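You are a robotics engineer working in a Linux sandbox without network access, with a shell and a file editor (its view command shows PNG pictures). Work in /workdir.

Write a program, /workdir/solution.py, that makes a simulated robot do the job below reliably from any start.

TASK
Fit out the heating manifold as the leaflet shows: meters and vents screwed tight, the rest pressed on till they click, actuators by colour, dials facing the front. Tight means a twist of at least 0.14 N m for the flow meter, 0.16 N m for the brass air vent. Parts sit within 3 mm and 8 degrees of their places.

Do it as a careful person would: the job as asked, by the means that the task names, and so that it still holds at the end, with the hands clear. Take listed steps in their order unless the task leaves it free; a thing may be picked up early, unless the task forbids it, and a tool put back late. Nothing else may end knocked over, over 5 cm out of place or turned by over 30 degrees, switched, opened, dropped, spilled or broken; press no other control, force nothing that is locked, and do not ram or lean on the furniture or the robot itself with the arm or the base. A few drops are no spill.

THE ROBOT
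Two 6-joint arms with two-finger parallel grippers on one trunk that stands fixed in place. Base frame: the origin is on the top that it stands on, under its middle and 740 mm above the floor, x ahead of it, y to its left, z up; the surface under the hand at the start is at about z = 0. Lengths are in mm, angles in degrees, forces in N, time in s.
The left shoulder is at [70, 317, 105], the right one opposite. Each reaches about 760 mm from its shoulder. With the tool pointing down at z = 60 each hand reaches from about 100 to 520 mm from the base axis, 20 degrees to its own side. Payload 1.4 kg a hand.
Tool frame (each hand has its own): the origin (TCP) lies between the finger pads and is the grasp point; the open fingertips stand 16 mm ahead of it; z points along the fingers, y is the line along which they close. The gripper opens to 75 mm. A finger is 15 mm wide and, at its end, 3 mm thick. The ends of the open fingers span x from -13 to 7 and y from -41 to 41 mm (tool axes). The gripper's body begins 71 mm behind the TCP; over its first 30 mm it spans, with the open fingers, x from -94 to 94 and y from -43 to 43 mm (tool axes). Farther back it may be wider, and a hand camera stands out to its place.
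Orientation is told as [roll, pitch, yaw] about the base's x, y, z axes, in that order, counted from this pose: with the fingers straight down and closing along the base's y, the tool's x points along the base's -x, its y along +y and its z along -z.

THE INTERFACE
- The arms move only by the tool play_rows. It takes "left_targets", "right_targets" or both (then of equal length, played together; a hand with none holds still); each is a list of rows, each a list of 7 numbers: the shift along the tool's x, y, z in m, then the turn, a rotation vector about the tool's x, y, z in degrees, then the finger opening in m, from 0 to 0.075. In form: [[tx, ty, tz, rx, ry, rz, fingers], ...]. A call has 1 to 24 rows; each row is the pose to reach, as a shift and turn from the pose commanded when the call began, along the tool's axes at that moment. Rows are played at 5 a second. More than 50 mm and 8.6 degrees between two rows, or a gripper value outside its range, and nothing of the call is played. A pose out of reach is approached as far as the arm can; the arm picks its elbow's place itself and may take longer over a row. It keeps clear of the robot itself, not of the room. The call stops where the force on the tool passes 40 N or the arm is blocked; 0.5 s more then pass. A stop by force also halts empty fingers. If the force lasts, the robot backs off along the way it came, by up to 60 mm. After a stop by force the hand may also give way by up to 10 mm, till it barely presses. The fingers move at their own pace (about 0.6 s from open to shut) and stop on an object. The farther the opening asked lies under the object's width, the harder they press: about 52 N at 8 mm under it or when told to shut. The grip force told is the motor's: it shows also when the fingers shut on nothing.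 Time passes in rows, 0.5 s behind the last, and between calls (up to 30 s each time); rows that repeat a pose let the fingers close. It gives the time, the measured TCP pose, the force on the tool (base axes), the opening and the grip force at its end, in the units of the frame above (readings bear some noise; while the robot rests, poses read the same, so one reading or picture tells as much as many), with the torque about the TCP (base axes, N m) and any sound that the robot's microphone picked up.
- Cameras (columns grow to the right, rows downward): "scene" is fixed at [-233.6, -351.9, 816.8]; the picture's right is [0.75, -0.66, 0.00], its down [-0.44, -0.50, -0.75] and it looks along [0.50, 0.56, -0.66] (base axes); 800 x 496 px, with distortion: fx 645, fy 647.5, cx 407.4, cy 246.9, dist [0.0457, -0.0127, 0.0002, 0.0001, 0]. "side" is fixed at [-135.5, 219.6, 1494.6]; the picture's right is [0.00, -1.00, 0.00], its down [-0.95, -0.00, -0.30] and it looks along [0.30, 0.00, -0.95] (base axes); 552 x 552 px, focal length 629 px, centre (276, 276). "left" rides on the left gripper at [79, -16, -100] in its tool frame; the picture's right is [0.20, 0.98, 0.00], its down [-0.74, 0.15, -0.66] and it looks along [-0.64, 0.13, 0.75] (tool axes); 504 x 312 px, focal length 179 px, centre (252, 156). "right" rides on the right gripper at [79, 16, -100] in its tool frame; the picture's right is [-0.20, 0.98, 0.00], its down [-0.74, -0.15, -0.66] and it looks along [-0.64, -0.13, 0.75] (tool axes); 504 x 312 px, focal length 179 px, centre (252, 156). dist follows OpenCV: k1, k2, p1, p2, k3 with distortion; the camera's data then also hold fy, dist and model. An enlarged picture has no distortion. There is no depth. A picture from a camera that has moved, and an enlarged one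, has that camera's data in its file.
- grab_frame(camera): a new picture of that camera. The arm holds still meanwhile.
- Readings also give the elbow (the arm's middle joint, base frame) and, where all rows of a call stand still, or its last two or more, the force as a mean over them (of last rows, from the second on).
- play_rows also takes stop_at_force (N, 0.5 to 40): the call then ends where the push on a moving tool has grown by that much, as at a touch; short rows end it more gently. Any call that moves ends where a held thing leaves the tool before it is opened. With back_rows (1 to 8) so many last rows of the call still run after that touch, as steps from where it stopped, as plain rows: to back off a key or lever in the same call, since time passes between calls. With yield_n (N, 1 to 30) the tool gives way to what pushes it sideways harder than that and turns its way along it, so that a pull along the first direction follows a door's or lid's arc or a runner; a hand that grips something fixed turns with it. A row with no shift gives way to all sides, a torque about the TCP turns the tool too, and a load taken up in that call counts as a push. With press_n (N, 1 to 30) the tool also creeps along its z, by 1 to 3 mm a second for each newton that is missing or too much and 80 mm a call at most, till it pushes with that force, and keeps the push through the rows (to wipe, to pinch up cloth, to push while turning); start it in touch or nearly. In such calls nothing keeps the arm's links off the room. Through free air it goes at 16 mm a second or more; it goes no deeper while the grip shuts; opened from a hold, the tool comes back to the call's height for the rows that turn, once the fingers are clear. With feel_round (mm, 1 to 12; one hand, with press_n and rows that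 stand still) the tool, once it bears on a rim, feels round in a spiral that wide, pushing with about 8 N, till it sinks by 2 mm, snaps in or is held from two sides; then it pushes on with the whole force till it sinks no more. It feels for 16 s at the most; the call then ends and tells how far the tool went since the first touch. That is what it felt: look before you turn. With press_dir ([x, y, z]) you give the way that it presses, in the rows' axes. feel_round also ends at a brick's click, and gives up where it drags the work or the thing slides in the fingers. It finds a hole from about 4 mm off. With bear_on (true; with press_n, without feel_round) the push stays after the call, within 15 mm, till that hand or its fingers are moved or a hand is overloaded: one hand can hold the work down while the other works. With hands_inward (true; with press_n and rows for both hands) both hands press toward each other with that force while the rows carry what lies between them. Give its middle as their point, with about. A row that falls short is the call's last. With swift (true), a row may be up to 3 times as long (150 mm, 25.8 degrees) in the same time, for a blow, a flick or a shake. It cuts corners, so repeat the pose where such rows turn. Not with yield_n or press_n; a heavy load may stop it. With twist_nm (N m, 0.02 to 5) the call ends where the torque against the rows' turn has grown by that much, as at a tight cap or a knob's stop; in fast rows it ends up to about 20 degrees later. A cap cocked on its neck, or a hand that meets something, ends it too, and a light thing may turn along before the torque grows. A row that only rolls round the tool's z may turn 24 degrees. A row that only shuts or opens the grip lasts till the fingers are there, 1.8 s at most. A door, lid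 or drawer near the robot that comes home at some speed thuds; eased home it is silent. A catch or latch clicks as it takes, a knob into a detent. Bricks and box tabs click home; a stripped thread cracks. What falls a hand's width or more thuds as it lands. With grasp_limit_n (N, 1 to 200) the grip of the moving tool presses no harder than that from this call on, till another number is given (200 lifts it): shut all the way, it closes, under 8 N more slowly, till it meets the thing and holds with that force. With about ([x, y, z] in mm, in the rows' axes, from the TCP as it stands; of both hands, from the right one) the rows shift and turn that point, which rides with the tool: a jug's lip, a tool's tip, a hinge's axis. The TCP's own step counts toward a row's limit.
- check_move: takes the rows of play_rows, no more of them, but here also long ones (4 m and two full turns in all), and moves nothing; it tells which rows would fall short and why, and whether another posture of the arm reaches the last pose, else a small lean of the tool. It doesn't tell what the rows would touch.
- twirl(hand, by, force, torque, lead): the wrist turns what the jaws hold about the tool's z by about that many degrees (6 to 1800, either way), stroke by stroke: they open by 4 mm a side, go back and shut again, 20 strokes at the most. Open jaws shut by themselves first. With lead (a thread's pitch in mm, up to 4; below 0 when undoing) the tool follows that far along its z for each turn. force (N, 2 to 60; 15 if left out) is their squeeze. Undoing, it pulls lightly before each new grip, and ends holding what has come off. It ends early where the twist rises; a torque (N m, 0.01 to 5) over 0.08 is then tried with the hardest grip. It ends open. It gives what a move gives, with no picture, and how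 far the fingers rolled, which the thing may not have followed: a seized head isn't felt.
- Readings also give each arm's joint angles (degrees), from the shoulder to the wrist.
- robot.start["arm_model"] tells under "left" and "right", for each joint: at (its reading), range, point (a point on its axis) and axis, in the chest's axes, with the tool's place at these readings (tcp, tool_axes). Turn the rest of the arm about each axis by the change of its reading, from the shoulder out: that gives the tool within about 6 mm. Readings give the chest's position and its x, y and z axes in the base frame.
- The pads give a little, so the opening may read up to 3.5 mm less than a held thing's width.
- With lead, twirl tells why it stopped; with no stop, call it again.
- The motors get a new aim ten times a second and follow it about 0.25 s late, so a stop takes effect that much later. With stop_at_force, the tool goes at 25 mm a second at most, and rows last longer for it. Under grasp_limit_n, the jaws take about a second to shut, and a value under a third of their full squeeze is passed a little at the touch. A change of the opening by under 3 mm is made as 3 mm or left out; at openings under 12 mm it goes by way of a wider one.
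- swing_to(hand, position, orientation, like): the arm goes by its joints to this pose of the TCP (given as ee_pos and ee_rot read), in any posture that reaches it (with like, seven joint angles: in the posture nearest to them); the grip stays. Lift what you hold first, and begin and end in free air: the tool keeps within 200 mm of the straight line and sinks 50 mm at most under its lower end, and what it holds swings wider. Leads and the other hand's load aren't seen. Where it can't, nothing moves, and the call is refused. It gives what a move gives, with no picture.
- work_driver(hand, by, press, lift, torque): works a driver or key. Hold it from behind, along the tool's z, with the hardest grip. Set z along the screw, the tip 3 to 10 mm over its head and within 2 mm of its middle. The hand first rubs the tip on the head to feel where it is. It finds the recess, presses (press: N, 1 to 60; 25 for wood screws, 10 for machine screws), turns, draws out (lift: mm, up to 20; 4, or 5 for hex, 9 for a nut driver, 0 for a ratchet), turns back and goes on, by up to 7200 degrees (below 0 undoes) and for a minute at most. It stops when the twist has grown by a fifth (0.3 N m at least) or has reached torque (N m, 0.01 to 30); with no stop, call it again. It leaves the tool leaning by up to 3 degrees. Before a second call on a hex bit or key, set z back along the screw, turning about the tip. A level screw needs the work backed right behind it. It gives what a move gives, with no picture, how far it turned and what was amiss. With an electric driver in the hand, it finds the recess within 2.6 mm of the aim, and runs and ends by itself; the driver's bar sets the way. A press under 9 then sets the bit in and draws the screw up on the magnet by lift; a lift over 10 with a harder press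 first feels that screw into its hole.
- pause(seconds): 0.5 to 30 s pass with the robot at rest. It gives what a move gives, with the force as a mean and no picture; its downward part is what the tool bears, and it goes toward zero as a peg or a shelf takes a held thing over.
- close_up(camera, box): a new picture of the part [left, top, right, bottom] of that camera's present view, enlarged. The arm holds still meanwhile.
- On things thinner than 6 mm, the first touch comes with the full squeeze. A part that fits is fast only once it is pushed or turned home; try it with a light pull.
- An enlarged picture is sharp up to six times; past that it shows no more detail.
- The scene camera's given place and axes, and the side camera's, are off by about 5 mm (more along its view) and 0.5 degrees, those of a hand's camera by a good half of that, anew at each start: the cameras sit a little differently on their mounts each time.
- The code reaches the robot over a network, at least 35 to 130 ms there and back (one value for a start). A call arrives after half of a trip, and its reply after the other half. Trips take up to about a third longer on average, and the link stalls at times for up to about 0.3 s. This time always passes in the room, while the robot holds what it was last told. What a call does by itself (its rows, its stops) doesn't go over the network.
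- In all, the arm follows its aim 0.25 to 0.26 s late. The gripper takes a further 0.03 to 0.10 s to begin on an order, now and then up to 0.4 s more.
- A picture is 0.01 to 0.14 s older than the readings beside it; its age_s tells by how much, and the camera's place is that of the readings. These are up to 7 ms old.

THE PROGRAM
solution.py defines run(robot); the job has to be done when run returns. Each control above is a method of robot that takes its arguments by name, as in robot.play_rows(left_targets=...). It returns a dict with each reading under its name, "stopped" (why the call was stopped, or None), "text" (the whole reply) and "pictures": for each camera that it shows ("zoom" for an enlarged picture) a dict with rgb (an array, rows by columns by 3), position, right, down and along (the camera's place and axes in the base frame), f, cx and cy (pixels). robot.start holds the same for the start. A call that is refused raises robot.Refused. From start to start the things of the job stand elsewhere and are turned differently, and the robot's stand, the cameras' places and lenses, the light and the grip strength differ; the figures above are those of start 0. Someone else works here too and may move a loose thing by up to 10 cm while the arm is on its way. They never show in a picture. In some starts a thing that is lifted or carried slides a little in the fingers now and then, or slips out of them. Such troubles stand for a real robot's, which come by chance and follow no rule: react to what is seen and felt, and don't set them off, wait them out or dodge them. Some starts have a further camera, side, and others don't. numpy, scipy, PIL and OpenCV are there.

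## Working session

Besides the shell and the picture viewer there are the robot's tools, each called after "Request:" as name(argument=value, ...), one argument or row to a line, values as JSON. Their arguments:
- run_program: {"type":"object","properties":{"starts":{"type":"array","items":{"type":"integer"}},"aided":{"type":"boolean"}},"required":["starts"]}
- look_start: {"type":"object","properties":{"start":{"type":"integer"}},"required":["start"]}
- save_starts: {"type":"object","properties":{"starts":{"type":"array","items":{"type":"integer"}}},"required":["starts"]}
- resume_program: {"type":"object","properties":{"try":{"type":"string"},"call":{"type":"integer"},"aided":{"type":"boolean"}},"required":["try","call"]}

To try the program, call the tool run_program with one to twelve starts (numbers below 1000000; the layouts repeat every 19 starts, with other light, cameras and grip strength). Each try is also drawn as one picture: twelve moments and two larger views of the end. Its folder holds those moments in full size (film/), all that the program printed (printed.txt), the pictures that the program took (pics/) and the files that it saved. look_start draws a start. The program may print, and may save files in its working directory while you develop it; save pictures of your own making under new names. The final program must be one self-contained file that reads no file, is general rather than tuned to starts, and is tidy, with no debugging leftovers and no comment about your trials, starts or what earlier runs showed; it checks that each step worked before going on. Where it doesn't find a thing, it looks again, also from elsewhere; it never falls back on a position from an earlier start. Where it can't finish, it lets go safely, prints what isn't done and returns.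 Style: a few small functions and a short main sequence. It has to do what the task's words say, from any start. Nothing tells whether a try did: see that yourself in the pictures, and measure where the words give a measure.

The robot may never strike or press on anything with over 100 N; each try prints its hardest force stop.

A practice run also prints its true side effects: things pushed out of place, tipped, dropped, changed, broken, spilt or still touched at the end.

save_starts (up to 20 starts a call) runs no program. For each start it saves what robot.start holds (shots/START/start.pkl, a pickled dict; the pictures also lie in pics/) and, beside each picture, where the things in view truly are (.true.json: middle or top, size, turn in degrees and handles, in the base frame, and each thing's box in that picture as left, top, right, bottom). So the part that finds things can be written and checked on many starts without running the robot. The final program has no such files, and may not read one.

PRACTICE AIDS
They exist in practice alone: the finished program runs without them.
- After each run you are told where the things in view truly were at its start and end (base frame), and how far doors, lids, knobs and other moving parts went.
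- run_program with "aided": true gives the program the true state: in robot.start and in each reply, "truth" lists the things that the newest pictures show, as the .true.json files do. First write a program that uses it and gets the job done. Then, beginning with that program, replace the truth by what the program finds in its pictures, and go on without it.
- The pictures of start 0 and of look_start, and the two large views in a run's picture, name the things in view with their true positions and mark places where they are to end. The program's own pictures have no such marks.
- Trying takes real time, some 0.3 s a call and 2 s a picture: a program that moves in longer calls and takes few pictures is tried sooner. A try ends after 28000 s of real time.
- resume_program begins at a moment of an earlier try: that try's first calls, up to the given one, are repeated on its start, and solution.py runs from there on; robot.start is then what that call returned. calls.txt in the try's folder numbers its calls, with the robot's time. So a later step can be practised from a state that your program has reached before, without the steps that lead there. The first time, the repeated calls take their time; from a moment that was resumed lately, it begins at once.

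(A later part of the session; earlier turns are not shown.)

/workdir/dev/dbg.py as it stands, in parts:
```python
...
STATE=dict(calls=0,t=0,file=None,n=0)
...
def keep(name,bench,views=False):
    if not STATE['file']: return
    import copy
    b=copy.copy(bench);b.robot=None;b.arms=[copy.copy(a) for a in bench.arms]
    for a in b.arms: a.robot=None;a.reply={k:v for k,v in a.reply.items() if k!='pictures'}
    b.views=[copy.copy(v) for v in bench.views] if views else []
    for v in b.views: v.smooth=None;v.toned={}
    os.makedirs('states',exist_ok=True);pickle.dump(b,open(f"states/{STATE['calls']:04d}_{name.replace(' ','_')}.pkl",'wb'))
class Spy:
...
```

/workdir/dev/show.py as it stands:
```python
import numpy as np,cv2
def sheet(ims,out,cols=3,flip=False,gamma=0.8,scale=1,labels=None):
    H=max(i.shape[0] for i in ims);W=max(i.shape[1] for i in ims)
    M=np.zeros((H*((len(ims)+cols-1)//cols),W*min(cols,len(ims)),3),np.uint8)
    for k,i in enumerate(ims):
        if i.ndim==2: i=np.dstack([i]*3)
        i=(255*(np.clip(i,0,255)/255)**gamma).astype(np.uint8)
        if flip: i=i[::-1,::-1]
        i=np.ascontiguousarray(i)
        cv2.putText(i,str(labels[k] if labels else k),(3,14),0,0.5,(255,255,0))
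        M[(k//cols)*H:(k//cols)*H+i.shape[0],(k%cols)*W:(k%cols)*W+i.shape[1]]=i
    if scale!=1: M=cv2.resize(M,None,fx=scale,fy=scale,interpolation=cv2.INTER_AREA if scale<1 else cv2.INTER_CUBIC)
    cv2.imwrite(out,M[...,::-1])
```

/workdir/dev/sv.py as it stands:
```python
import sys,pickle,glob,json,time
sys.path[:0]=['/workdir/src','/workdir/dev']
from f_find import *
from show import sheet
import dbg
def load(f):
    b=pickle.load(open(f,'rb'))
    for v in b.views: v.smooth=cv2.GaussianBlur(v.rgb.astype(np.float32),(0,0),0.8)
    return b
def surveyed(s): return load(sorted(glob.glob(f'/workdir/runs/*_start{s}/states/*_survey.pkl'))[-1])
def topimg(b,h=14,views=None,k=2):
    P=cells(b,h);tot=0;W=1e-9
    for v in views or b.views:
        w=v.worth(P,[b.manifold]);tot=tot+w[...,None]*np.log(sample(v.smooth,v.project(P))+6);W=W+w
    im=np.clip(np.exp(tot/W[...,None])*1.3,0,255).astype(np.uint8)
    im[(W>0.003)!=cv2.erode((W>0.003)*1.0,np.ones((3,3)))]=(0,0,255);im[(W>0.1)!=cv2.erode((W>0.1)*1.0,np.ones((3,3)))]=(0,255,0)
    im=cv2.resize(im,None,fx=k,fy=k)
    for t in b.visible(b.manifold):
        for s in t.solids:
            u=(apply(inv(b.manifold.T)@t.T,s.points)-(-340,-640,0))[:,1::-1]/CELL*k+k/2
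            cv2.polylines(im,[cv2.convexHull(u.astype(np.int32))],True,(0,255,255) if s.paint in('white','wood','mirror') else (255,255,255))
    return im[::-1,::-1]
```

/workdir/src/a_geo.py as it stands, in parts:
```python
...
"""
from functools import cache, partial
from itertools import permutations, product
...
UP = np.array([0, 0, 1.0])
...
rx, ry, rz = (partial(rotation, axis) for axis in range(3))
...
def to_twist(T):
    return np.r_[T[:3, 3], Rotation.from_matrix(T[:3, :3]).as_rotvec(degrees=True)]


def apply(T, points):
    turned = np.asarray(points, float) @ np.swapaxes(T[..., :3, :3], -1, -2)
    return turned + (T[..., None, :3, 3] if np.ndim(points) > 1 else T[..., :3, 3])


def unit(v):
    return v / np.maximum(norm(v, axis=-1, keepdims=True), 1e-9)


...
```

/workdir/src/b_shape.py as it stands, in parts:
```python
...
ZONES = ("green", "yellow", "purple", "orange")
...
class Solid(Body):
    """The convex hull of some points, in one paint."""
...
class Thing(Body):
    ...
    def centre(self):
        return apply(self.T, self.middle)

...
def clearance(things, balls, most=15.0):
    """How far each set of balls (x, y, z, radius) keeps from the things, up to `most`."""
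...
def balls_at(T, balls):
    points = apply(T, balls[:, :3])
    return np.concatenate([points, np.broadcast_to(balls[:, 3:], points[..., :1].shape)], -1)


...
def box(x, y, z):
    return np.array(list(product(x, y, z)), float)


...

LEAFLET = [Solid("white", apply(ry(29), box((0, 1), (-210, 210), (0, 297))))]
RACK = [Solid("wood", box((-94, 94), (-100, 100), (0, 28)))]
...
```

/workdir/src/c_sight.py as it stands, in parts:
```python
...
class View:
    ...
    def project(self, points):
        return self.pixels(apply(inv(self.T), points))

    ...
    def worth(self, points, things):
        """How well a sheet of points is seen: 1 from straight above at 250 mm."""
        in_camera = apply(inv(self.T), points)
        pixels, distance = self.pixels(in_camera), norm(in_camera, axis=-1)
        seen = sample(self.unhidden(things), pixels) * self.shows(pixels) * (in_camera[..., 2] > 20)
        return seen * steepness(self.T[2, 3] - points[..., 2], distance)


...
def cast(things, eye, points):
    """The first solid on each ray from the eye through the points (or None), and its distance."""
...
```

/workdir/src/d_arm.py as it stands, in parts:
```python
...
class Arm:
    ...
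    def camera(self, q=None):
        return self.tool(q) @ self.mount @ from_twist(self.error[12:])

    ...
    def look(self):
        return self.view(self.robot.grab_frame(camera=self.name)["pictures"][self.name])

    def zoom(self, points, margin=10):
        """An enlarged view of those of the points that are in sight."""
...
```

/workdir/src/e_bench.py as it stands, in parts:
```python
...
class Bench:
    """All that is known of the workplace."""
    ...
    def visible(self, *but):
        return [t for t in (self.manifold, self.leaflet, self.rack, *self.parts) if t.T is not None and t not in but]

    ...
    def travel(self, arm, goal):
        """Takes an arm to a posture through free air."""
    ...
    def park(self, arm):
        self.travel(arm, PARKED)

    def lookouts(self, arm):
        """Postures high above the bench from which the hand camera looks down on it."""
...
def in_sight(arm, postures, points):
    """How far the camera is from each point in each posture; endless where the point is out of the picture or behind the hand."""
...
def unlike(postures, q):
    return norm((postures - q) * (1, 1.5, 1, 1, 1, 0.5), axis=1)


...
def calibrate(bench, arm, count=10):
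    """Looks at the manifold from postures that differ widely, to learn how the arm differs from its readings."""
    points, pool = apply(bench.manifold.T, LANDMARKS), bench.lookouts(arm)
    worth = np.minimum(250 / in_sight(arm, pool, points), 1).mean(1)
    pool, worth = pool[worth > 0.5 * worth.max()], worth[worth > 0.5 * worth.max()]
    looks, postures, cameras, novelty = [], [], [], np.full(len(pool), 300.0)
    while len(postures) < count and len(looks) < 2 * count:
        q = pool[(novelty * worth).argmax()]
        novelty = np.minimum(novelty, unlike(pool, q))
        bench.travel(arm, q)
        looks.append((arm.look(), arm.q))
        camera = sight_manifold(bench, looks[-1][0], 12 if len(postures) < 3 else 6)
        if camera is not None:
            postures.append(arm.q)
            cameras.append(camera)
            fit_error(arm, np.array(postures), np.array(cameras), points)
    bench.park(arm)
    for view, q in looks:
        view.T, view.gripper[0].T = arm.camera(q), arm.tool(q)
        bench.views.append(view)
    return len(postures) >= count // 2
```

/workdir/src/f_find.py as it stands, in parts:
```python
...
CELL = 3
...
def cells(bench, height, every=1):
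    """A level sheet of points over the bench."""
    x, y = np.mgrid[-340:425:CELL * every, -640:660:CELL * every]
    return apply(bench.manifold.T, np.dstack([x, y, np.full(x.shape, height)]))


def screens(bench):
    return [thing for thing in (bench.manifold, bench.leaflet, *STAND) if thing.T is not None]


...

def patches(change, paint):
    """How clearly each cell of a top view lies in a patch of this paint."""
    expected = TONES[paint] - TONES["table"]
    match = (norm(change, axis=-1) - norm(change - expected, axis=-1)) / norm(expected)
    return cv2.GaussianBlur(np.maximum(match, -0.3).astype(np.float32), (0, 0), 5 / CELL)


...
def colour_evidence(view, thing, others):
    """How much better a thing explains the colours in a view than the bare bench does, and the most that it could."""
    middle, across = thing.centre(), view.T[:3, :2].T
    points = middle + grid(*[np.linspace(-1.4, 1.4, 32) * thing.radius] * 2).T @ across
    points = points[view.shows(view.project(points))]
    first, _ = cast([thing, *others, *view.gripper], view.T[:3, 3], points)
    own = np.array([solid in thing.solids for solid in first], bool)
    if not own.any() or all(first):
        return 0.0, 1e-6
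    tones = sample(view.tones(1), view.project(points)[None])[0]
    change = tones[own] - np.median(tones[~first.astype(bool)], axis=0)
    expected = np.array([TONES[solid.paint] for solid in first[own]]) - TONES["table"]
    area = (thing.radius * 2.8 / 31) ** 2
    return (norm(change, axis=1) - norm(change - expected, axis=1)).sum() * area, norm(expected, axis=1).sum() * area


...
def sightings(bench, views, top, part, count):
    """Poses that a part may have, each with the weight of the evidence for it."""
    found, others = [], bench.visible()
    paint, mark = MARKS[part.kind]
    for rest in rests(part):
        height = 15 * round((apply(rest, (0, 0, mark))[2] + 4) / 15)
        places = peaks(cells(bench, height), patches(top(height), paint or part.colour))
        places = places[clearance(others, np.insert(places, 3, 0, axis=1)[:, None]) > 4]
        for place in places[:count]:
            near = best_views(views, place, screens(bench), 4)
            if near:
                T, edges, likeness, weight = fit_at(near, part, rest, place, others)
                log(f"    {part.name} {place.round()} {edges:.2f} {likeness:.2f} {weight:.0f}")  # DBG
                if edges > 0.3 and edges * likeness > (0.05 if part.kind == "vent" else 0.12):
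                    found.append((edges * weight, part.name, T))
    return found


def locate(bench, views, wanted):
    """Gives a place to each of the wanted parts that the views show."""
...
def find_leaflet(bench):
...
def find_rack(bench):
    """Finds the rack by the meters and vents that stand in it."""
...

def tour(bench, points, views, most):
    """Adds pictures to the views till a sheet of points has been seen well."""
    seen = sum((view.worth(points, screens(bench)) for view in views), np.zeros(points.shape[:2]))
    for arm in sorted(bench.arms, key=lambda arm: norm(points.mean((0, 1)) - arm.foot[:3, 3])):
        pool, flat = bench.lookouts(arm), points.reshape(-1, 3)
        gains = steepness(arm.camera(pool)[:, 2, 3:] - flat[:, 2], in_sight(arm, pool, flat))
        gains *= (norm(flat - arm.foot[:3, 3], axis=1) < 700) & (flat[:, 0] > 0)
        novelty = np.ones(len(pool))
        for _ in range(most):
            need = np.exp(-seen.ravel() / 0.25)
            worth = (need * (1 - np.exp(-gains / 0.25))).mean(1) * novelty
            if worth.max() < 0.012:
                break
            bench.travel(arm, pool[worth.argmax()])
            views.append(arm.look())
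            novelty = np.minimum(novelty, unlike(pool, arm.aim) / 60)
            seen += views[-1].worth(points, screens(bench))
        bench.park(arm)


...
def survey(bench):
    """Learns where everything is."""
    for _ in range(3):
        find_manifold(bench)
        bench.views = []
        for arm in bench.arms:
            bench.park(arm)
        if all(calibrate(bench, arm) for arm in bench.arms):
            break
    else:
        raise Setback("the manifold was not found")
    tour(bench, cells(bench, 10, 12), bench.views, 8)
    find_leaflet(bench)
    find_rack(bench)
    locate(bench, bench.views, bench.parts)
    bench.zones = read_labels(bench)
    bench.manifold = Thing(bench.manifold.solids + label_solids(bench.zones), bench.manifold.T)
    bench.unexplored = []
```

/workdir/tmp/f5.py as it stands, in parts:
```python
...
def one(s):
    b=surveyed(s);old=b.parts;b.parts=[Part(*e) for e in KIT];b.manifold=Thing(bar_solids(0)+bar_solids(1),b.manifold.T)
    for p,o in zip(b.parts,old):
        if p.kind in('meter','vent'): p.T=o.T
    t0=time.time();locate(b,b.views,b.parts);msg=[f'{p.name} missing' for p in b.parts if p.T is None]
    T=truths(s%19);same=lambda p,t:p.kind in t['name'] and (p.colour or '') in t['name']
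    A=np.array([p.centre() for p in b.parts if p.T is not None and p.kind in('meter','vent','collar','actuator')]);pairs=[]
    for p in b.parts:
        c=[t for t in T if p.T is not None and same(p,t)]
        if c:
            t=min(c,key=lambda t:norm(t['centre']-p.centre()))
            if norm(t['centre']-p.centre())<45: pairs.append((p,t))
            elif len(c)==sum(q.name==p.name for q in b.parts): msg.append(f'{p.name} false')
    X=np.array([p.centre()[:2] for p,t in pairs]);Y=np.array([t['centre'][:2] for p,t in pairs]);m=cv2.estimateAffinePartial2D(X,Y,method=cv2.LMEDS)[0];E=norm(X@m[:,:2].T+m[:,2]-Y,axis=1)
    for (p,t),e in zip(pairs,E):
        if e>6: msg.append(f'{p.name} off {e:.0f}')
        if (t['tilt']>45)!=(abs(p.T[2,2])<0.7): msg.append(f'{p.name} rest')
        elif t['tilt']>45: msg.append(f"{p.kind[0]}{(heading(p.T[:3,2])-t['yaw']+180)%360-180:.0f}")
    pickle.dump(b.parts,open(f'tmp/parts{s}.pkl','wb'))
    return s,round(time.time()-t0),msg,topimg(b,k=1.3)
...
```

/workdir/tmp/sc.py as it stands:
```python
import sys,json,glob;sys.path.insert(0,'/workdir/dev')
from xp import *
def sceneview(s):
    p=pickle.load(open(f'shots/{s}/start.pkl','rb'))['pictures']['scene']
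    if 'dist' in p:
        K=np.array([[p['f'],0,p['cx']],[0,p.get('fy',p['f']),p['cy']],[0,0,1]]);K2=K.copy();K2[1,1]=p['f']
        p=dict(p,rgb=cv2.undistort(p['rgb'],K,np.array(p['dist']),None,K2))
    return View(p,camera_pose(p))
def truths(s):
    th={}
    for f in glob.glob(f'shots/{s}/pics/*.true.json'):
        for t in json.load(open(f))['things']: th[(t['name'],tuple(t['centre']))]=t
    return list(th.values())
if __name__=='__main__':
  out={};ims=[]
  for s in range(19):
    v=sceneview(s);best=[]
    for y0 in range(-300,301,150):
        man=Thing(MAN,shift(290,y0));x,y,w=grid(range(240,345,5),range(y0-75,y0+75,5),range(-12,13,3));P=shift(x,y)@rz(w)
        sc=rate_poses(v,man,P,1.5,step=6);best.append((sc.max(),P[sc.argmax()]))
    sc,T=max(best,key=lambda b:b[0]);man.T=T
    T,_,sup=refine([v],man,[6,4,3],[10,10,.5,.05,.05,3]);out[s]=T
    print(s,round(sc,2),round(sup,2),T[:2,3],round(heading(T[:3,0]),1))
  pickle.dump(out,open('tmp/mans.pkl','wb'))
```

View /workdir/tmp/a.png

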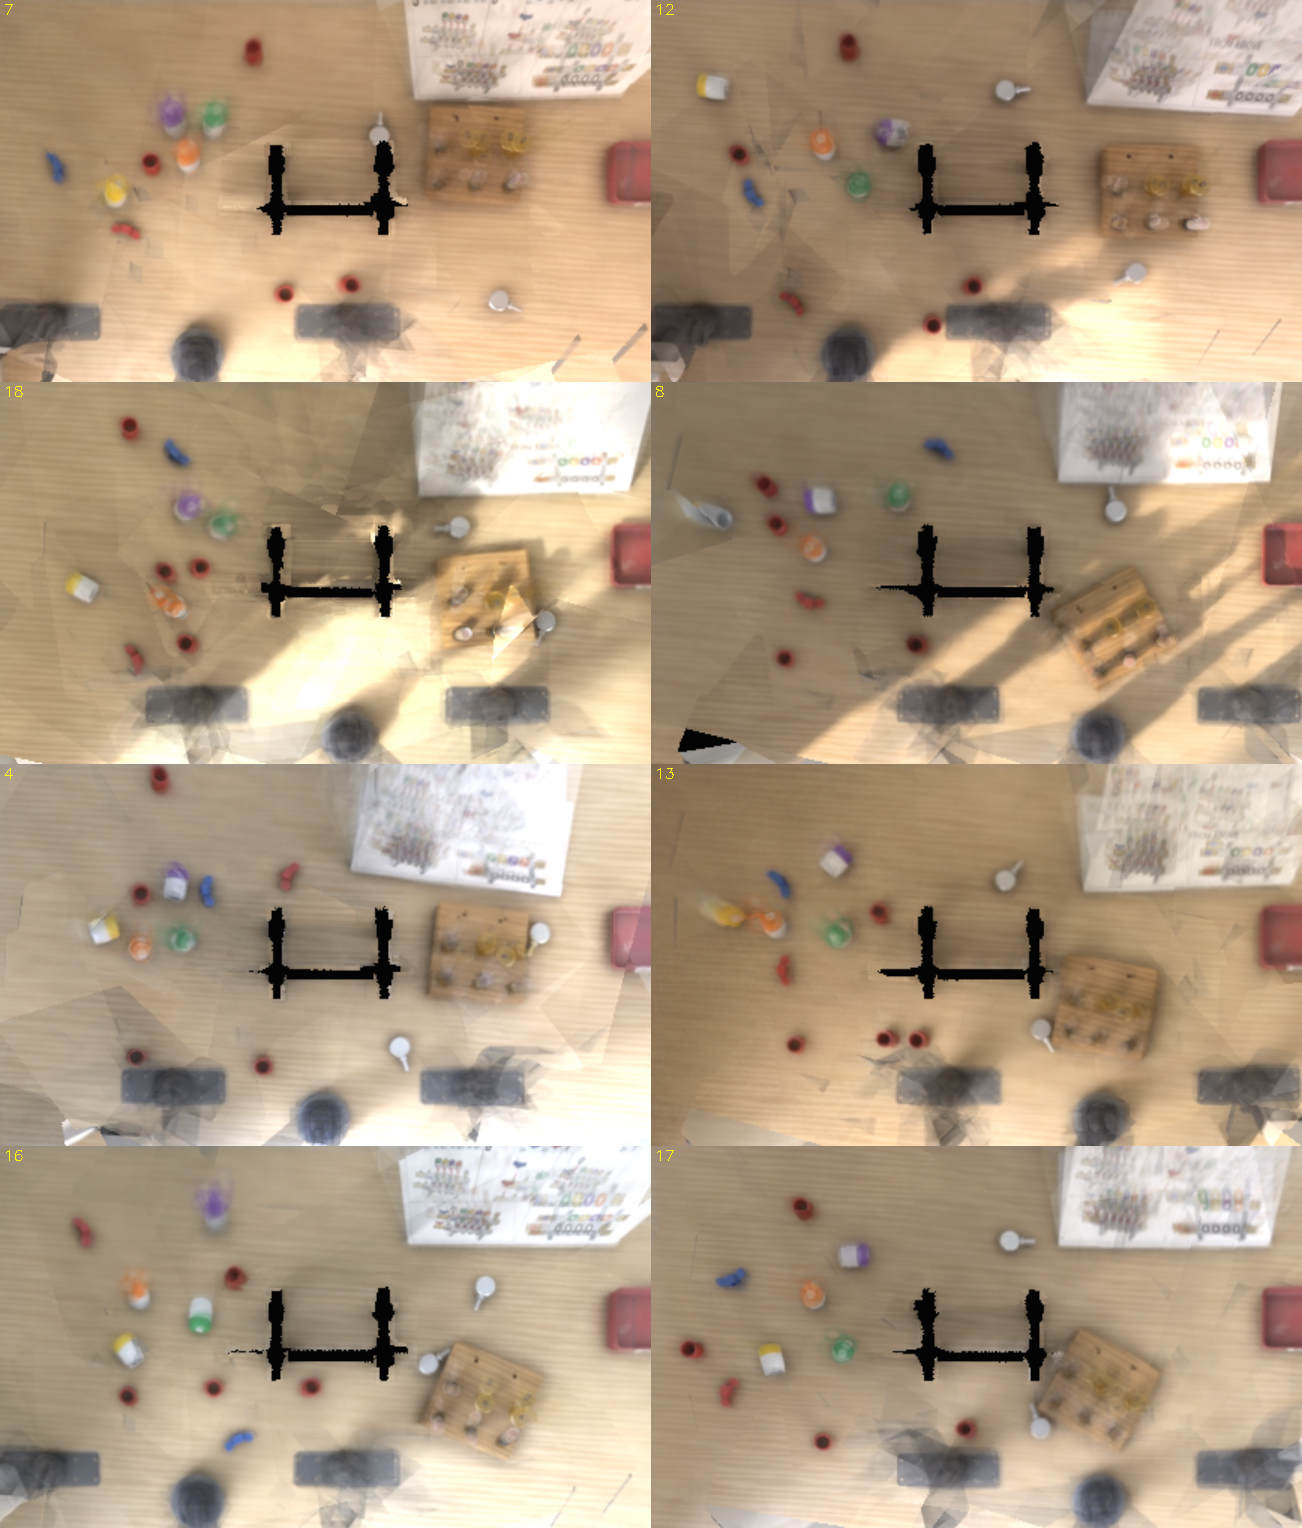

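```bash
cd /workdir && python - <<'E'
import re
f='src/f_find.py';s=open(f).read()
s=s.replace('''def patches(change, paint):
    """How clearly each cell of a top view lies in a patch of this paint."""
    expected = TONES[paint] - TONES["table"]
    match = (norm(change, axis=-1) - norm(change - expected, axis=-1)) / norm(expected)
    return cv2.GaussianBlur(np.maximum(match, -0.3).astype(np.float32), (0, 0), 5 / CELL)
''','''def resemblance(change, tones, mirror):
    """How much better these tones explain a change of tone than the bare table does, and the most that they could."""
    expected = tones - TONES["table"]
    if mirror:
        change, expected = (v - 0.85 * v.mean(-1, keepdims=True) for v in (change, expected))
    return norm(change, axis=-1) - norm(change - expected, axis=-1), norm(expected, axis=-1)


def patches(change, paint):
    """How clearly each cell of a top view lies in a patch of this paint."""
    gained, most = resemblance(change, TONES[paint], paint == "mirror")
    return cv2.GaussianBlur(np.maximum(gained / most, -0.3).astype(np.float32), (0, 0), 5 / CELL)
''')
s=s.replace('''    expected = np.array([TONES[solid.paint] for solid in first[own]]) - TONES["table"]
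    area = (thing.radius * 2.8 / 31) ** 2
    return (norm(change, axis=1) - norm(change - expected, axis=1)).sum() * area, norm(expected, axis=1).sum() * area
''','''    paints = [solid.paint for solid in first[own]]
    evidence = resemblance(change, np.array([TONES[paint] for paint in paints]), "mirror" in paints)
    return np.sum(evidence, axis=1) * (thing.radius * 2.8 / 31) ** 2
''')
open(f,'w').write(s)
E
cat > tmp/g2.py <<'E'
import sys;sys.path[:0]=['dev','tmp']
from sv import *
from sc import truths
from multiprocessing import Pool
import f_find
def one(s):
    L=[];f_find.log=lambda *a:L.append(' '.join(map(str,a)))
    b=surveyed(s);b.parts=pickle.load(open(f'tmp/parts{s}.pkl','rb'))
    for p in b.parts:
        if p.kind=='dial': p.T=None
    locate(b,b.views,[p for p in b.parts if p.kind=='dial'])
    return s,L,[(t['centre'],t['yaw']) for t in truths(s) if 'dial' in t['name'] or 'thermo' in t['name'] or 'gauge' in t['name']]
if __name__=='__main__':
    for s,L,T in Pool(2).map(one,[1,2,3,4,7,8,10,11,12,13,14,15,16,17,18],1):
        print(s,T);print('  ',' | '.join(l.replace('dial','').strip() for l in L))
E
OMP_NUM_THREADS=1 python tmp/g2.py
```

```text
1 []
   [369. -94.  15.] 0.67 0.66 348 | [176. 190.  15.] 0.67 0.78 404 | [602. 195.  15.] 0.00 0.00 0 | [ 685. -210.   15.] 0.52 0.41 90 | [ 607. -210.   15.] 0.53 0.48 102 | found  [163. 181.   6.] 270.88664847815016 | found  [ 380. -104.    8.] 232.81163111061147
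2 []
   [518. 225.  15.] 0.72 0.69 354 | [201.  17.  15.] 0.63 0.61 289 | [531.  30.  15.] 0.00 0.00 0 | [  6. 844.  15.] 0.00 0.00 0 | [ 556. -399.   15.] 0.70 0.61 100 | found  [522. 238.   8.] 254.4959213483546 | found  [193.   3.   7.] 181.2856709031632
3 []
   [ 280. -368.   15.] 0.64 0.70 351 | [ 156. -243.   15.] 0.62 0.67 361 | [ 490. -340.   15.] 0.00 0.00 0 | [ 619. -337.   15.] 0.39 0.21 92 | [ 592. -517.   15.] 0.00 0.00 0 | found  [ 163. -239.    6.] 224.98527572678918 | found  [ 289. -358.    8.] 223.63130552966973
4 [([128.0, -161.0, 7.0], 109.0)]
   [ 162. -172.   15.] 0.67 0.75 389 | [ 392. -448.   15.] 0.69 0.80 348 | [ 39. -54.  15.] 0.33 0.28 160 | [582. -88.  15.] 0.49 0.18 27 | [ 635. -512.   15.] 0.48 0.50 132 | found  [ 145. -178.    8.] 259.35791777005716 | found  [ 374. -447.    8.] 240.30262090354697
7 []
   [ 436. -362.   15.] 0.65 0.66 316 | [ 104. -597.   15.] 0.58 0.74 360 | [479.  59.  15.] 0.00 0.00 0 | [ 541. -430.   15.] 0.55 0.27 95 | [ 571. -448.   15.] 0.34 0.37 150 | found  [  96. -619.    7.] 209.46379633603325 | found  [ 446. -363.    8.] 204.93920249488963
8 []
   [444. 769.  15.] 0.59 0.72 333 | [446. -38.  15.] 0.71 0.62 363 | [ 632. -341.   15.] 0.45 0.49 118 | [ 707. -137.   15.] 0.00 0.00 0 | [ 563. -344.   15.] 0.66 0.53 114 | found  [466. -36.   8.] 258.61824769822624 | found  [447. 770.   8.] 195.3715130958215
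10 []
   [427. -67.  15.] 0.68 0.66 326 | [433. 179.  15.] 0.83 0.71 403 | [ 622. -343.   15.] 0.34 0.64 219 | [565.  71.  15.] 0.40 0.19 16 | [667.  59.  15.] 0.00 0.00 0 | found  [441. 166.   7.] 333.0878188785731 | found  [424. -59.   6.] 222.13575646086528
11 []
   [ 285. -650.   15.] 0.64 0.68 336 | [ 176. -476.   15.] 0.72 0.74 427 | [-67. 443.  15.] 0.00 0.00 0 | [-76.   8.  15.] 0.40 0.29 178 | [ 535. -318.   15.] 0.00 0.00 0 | found  [ 160. -483.    8.] 306.89736420202615 | found  [ 270. -652.    7.] 213.98843491149077
12 []
   [ 529. -318.   15.] 0.71 0.69 370 | [-45. 386.  15.] 0.50 0.38 206 | [ 670. -728.   15.] 0.00 0.00 0 | [ 174. -575.   15.] 0.58 0.64 295 | [ 539. -492.   15.] 0.54 0.18 50 | found  [ 531. -333.    8.] 262.3828170007171 | found  [ 159. -568.    7.] 171.85683037989295
13 [([164.0, 107.0, 7.0], 119.0)]
   [470. 180.  15.] 0.71 0.72 382 | [ 616. -382.   15.] 0.30 0.46 167 | [166. 113.  15.] 0.64 0.70 315 | [576. -28.  15.] 0.00 0.00 0 | [616.  14.  15.] 0.34 0.25 103 | found  [481. 170.   8.] 271.6576320878606 | found  [156. 103.   7.] 200.6093650822925
14 []
   [ 149. -112.   15.] 0.65 0.73 426 | [ 198. -223.   15.] 0.69 0.60 340 | [ 557. -360.   15.] 0.00 0.00 0 | [ 13. -60.  15.] 0.00 0.00 0 | [ 718. -532.   15.] 0.00 0.00 0 | found  [ 144. -128.    7.] 277.8185829170688 | found  [ 211. -216.    6.] 235.66305965151375
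15 []
   [ 515. -242.   15.] 0.68 0.68 354 | [ 108. -437.   15.] 0.65 0.68 307 | [-60. 465.  15.] 0.00 0.00 0 | [ 602. -325.   15.] 0.31 0.00 1 | [ 605. -367.   15.] 0.00 0.00 0 | found  [ 524. -255.    7.] 241.52596369606619 | found  [  99. -451.    7.] 199.70904001299792
16 []
   [ 420. -578.   15.] 0.68 0.69 339 | [ 267. -469.   15.] 0.67 0.60 290 | [ 541. -425.   15.] 0.56 0.33 104 | [ 702. -606.   15.] 0.00 0.00 0 | [ 573. -482.   15.] 0.00 0.00 0 | found  [ 409. -573.    8.] 231.81936535402568 | found  [ 275. -477.    7.] 193.07920894499952
17 []
   [515. 179.  15.] 0.71 0.72 369 | [149. 124.  15.] 0.63 0.73 355 | [ 622. -331.   15.] 0.29 0.58 229 | [548.  77.  15.] 0.51 0.40 114 | [ 705. -141.   15.] 0.00 0.00 0 | found  [515. 168.   9.] 262.4000760271118 | found  [156. 126.   7.] 224.34946533521705
18 []
   [ 428. -210.   15.] 0.66 0.58 332 | [ 236. -391.   15.] 0.63 0.67 193 | [ 710. -333.   15.] 0.00 0.00 0 | [ 581. -159.   15.] 0.38 0.37 167 | [-43. 658.  15.] 0.00 0.00 0 | found  [ 433. -198.    8.] 218.1272607980586 | found  [ 230. -380.    8.] 121.19062261211324
```

```bash
cd /workdir && cat > tmp/g3.py <<'E'
import sys;sys.path[:0]=['dev','tmp']
from sv import *
from sc import truths
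dbg.STATE['loud']=False
for t in truths(8): print(t['name'],t['centre'],t['yaw'],t['tilt'])
b=surveyed(8);p=np.array([444,769,15.])
vs=sorted(b.views,key=lambda v:-v.worth(p[None,None],[b.manifold])[0,0])[:6]
print([v.worth(p[None,None],[b.manifold])[0,0] for v in vs])
sheet([v.rgb for v in vs],'tmp/a.png',3,flip=True)
E
OMP_NUM_THREADS=1 python tmp/g3.py
```

```text
flow meter [127.0, -4.0, 53.0] -61.0 0
flow meter [160.0, -62.0, 53.0] -61.0 0
flow meter [192.0, -119.0, 53.0] -61.0 0
flow meter [183.0, 27.0, 53.0] -61.0 0
red locking collar [420.0, 640.0, 11.0] 53.0 0
red locking collar [181.0, 363.0, 11.0] -170.0 0
red locking collar [154.0, 627.0, 11.0] 26.0 0
red locking collar [497.0, 663.0, 11.0] 173.0 0
brass air vent [215.0, -30.0, 52.0] -61.0 0
brass air vent [248.0, -88.0, 52.0] -61.0 0
green actuator [469.0, 400.0, 26.0] -74.0 0
yellow actuator [435.0, 766.0, 21.0] 76.0 90
purple actuator [464.0, 552.0, 21.0] 90.0 90
orange actuator [370.0, 566.0, 26.0] -89.0 0
red valve handle [270.0, 578.0, 9.0] 73.0 90
blue valve handle [575.0, 318.0, 9.0] -116.0 90
[np.float64(0.10557473733098283), np.float64(0.010427318648899751), np.float64(0.006232254520537678), np.float64(0.005830274707626888), np.float64(0.0057506642940408975), np.float64(0.00523745348171282)]
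```

View /workdir/tmp/a.png

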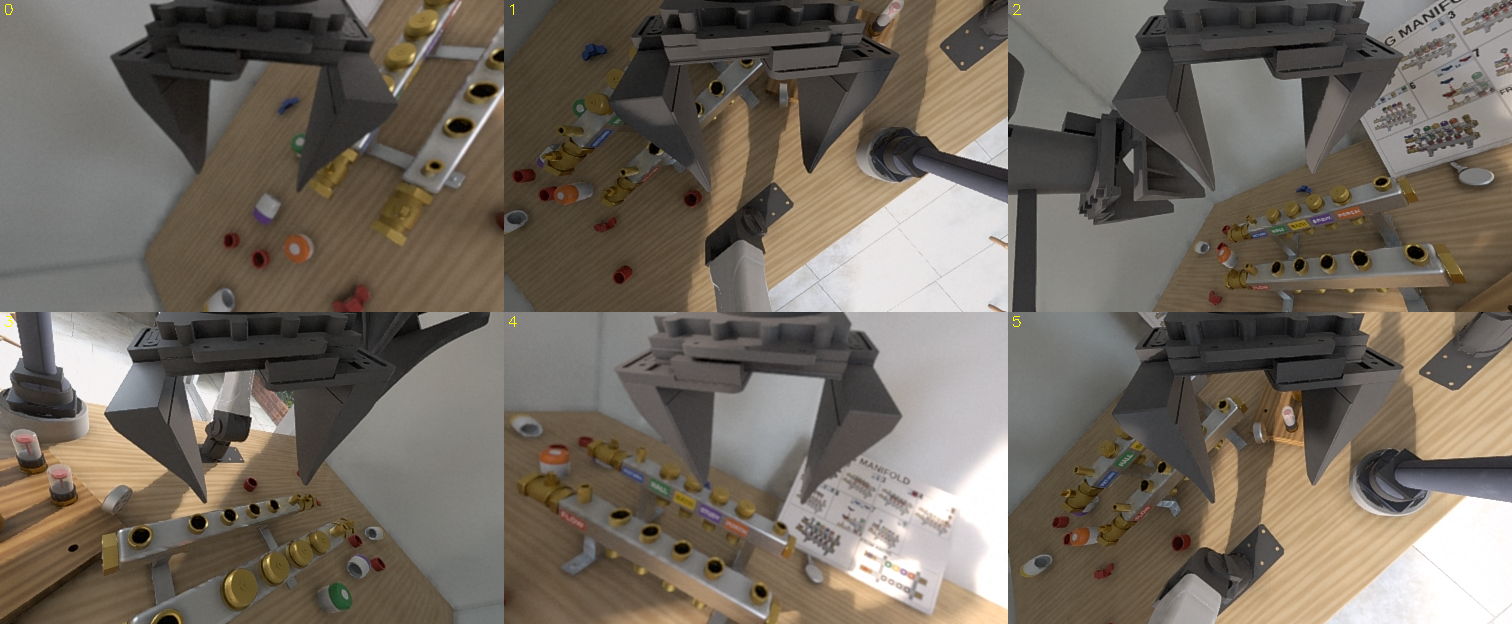

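```bash
cd /workdir && cat > tmp/g3.py <<'E'
import sys;sys.path[:0]=['dev','tmp']
from sv import *
dbg.STATE['loud']=False
b=surveyed(8);p=apply(b.rack.T,(-40,100,30.));print(p,to_twist(b.rack.T))
vs=sorted(b.views,key=lambda v:-v.worth(p[None,None],[b.manifold])[0,0])[:8]
ims=[]
for v in vs:
    u=v.project(p);M=np.array([[-4,0,200+4*u[0]],[0,-4,200+4*u[1]]]);ims.append(cv2.warpAffine(v.rgb,M,(400,400),flags=cv2.INTER_CUBIC))
sheet(ims,'tmp/a.png',4)
E
OMP_NUM_THREADS=1 python tmp/g3.py; cat runs/034_start8/printed.txt | head; ls runs/034_start8
```

```text
[130.7  32.2  29.7] [214.3 -35.6  -0.3   0.    0.   29.2]
['yellow actuator'] True 36 cpu 27
calls.txt
film
film.png
log.txt
pics
printed.txt
solution.py
states
```

View /workdir/tmp/a.png

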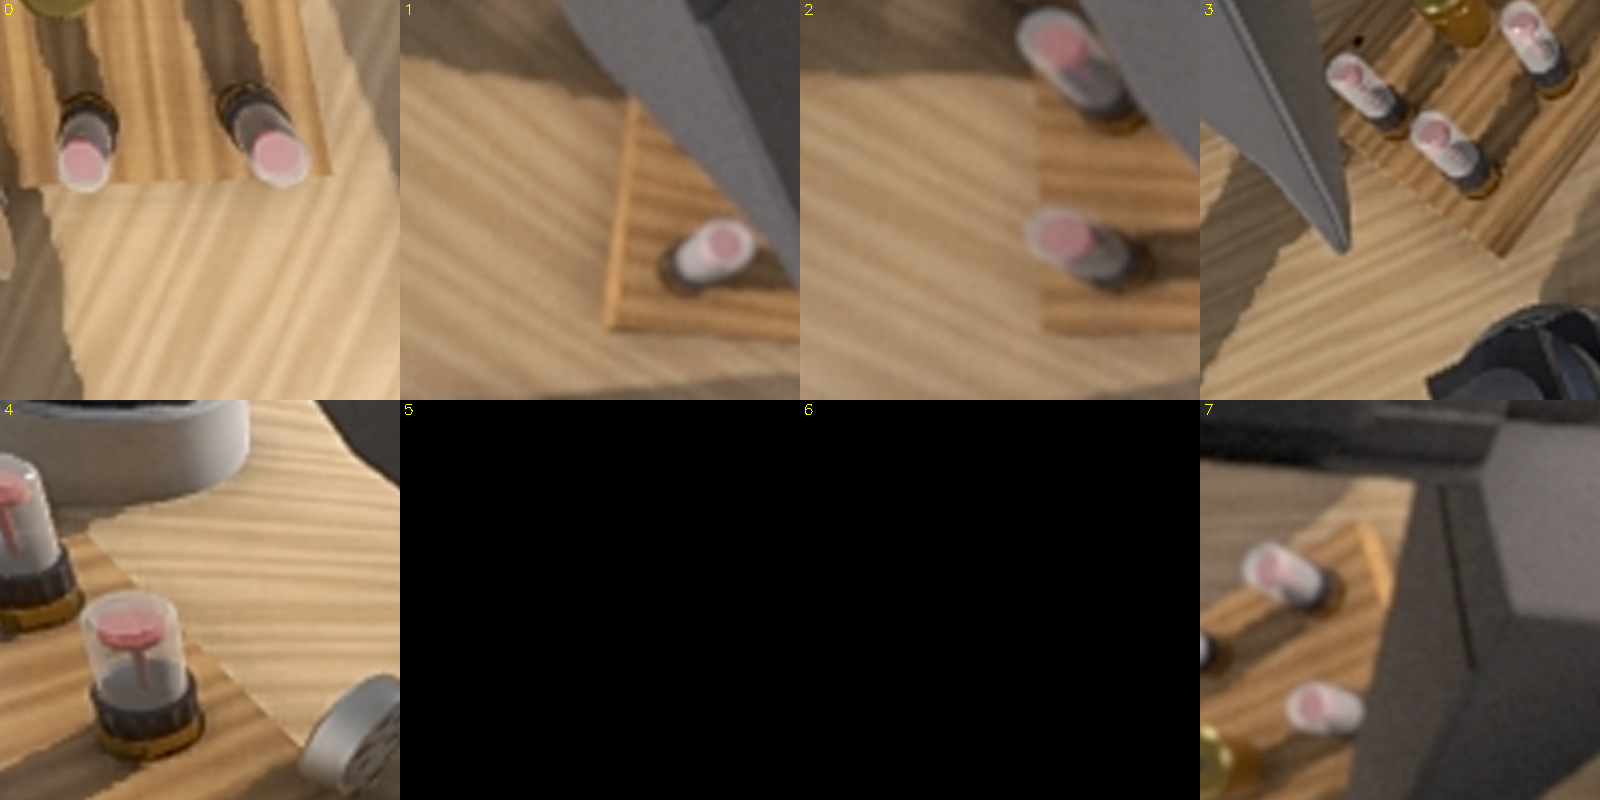

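```bash
cd /workdir && sed -i 's/(-40,100,30.)/(64,66,55.)/' tmp/g3.py && OMP_NUM_THREADS=1 python tmp/g3.py
```

```text
[238.   53.2  54.7] [214.3 -35.6  -0.3   0.    0.   29.2]
```

View /workdir/tmp/a.png

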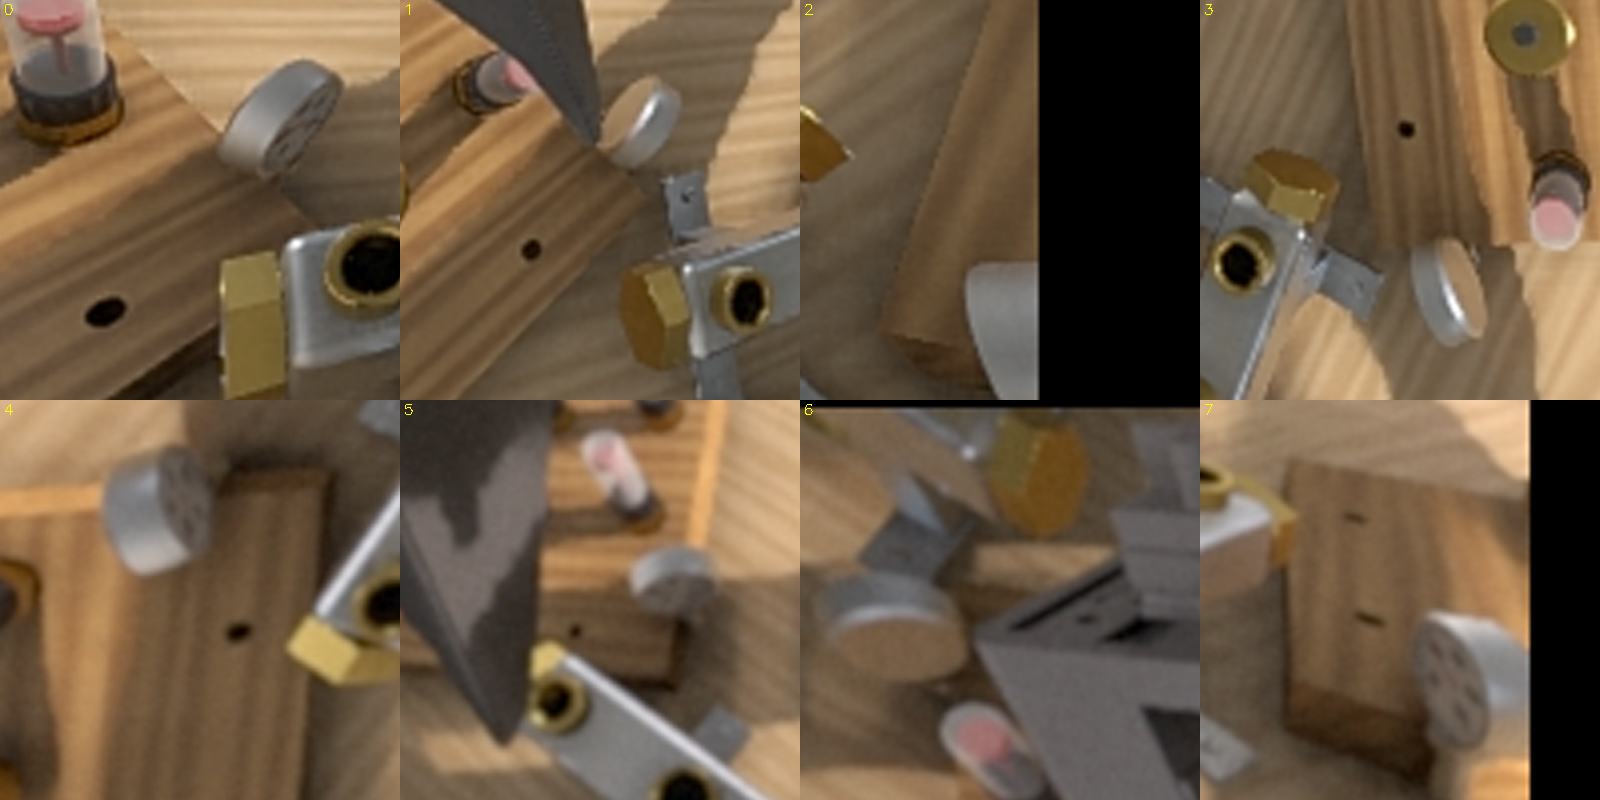

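```bash
cd /workdir && python - <<'E'
f='src/f_find.py';s=open(f).read()
s=s.replace('''            bench.travel(arm, pool[worth.argmax()])
            views.append(arm.look())
            novelty = np.minimum(novelty, unlike(pool, arm.aim) / 60)
            seen += views[-1].worth(points, screens(bench))
''','''            novelty = np.minimum(novelty, unlike(pool, pool[worth.argmax()]) / 60)
            with suppress(Setback):
                bench.travel(arm, pool[worth.argmax()])
                views.append(arm.look())
                seen += views[-1].worth(points, screens(bench))
''')
s=s.replace('''def tour(bench, points, views, most):
    """Adds pictures to the views till a sheet of points has been seen well."""''','''def tour(bench, points, views, most, enough=0.25):
    """Adds pictures to the views till a sheet of points has been seen well enough."""''')
s=s.replace('''            need = np.exp(-seen.ravel() / 0.25)
            worth = (need * (1 - np.exp(-gains / 0.25))).mean(1) * novelty
            if worth.max() < 0.012:''','''            need = np.exp(-seen.ravel() / enough)
            worth = (need * (1 - np.exp(-gains / 0.25))).mean(1) * novelty
            if worth.max() < 0.006:''')
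s=s.replace('''    tour(bench, cells(bench, 10, 12), bench.views, 8)
    find_leaflet(bench)
    find_rack(bench)
    locate(bench, bench.views, bench.parts)
''','''    for enough in (0.25, 1):
        tour(bench, cells(bench, 10, 12), bench.views, 12, enough)
        for part in bench.parts:
            part.T = None
        find_leaflet(bench)
        find_rack(bench)
        locate(bench, bench.views, bench.parts)
        if all(part.T is not None for part in bench.parts):
            break
''')
s=s.replace("found, others = [], bench.visible()","found, others = [], bench.visible()")
open(f,'w').write(s)
f='src/e_bench.py';s=open(f).read()
s=s.replace('''        bench.travel(arm, q)
        looks.append((arm.look(), arm.q))
''','''        with suppress(Setback):
            bench.travel(arm, q)
        looks.append((arm.look(), arm.q))
''')
open(f,'w').write(s)
f='src/a_geo.py';s=open(f).read()
s=s.replace("from functools import","from contextlib import suppress\nfrom functools import")
open(f,'w').write(s)
f='src/b_shape.py';s=open(f).read()
s=s.replace('''LEAFLET = [Solid("white", apply(ry(29), box((0, 1), (-210, 210), (0, 297))))]''','''LEAFLET = [Solid("white", apply(ry(29), box((0, 1), (-210, 210), (0, 297)))),
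           Solid("steel", [(x, y, z) for x, z in ((4, 0), (240, 0), (140, 245)) for y in (-195, 195)])]''')
open(f,'w').write(s)
E
cat > dev/x2.py <<'E'
import sys,pickle,time
sys.path[:0]=['/workdir/src','/workdir/dev']
from f_find import *
from dbg import Spy
from show import sheet
def run(robot):
    t0=time.process_time()
    b=Bench(Spy(robot));survey(b);keep('survey',b,True)
    print([p.name for p in b.parts if p.T is None],b.zones==ZONES,len(b.views),'cpu',round(time.process_time()-t0))
    P=[p.centre() for p in b.parts if p.kind=='dial' and p.T is not None and clearance([b.rack],balls_at(p.T,p.balls)[None])[0]<8]
    if abs(b.rack.T[0,3]-214)<4 and abs(b.rack.T[1,3]+35)<4: P.append(apply(b.rack.T,(45,115,15.)))
    ims=[]
    for p in P:
        pts=p+box((-45,45),(-45,45),(0,20))
        for arm in b.arms:
            pool=b.lookouts(arm);d=in_sight(arm,pool,p[None])[:,0];pool=pool[d<330];d=d[d<330]
            if not len(pool): continue
            C=arm.camera(pool)[:,:3,3];ok=np.array([cast([b.manifold,b.rack],c,p[None])[1][0]>norm(c-p)-5 for c in C]);pool,C,d=pool[ok],C[ok],d[ok]
            if not len(pool): continue
            D=unit(C-p);out=unit((p-b.rack.T[:3,3])*(1,1,0));side=np.cross(out,UP)
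            for w in (out+side,out-side):
                k=(D@w-d/500).argmax()
                with suppress(Setback): b.travel(arm,pool[k]);ims.append(arm.zoom(pts).rgb)
            b.park(arm)
    for t in STATE.get('truth',[]): pass
    if ims: sheet(ims,'my.png',4,True)
E
sed -i 's/x1/x2/' solution.py
```

```text
(no output)
```

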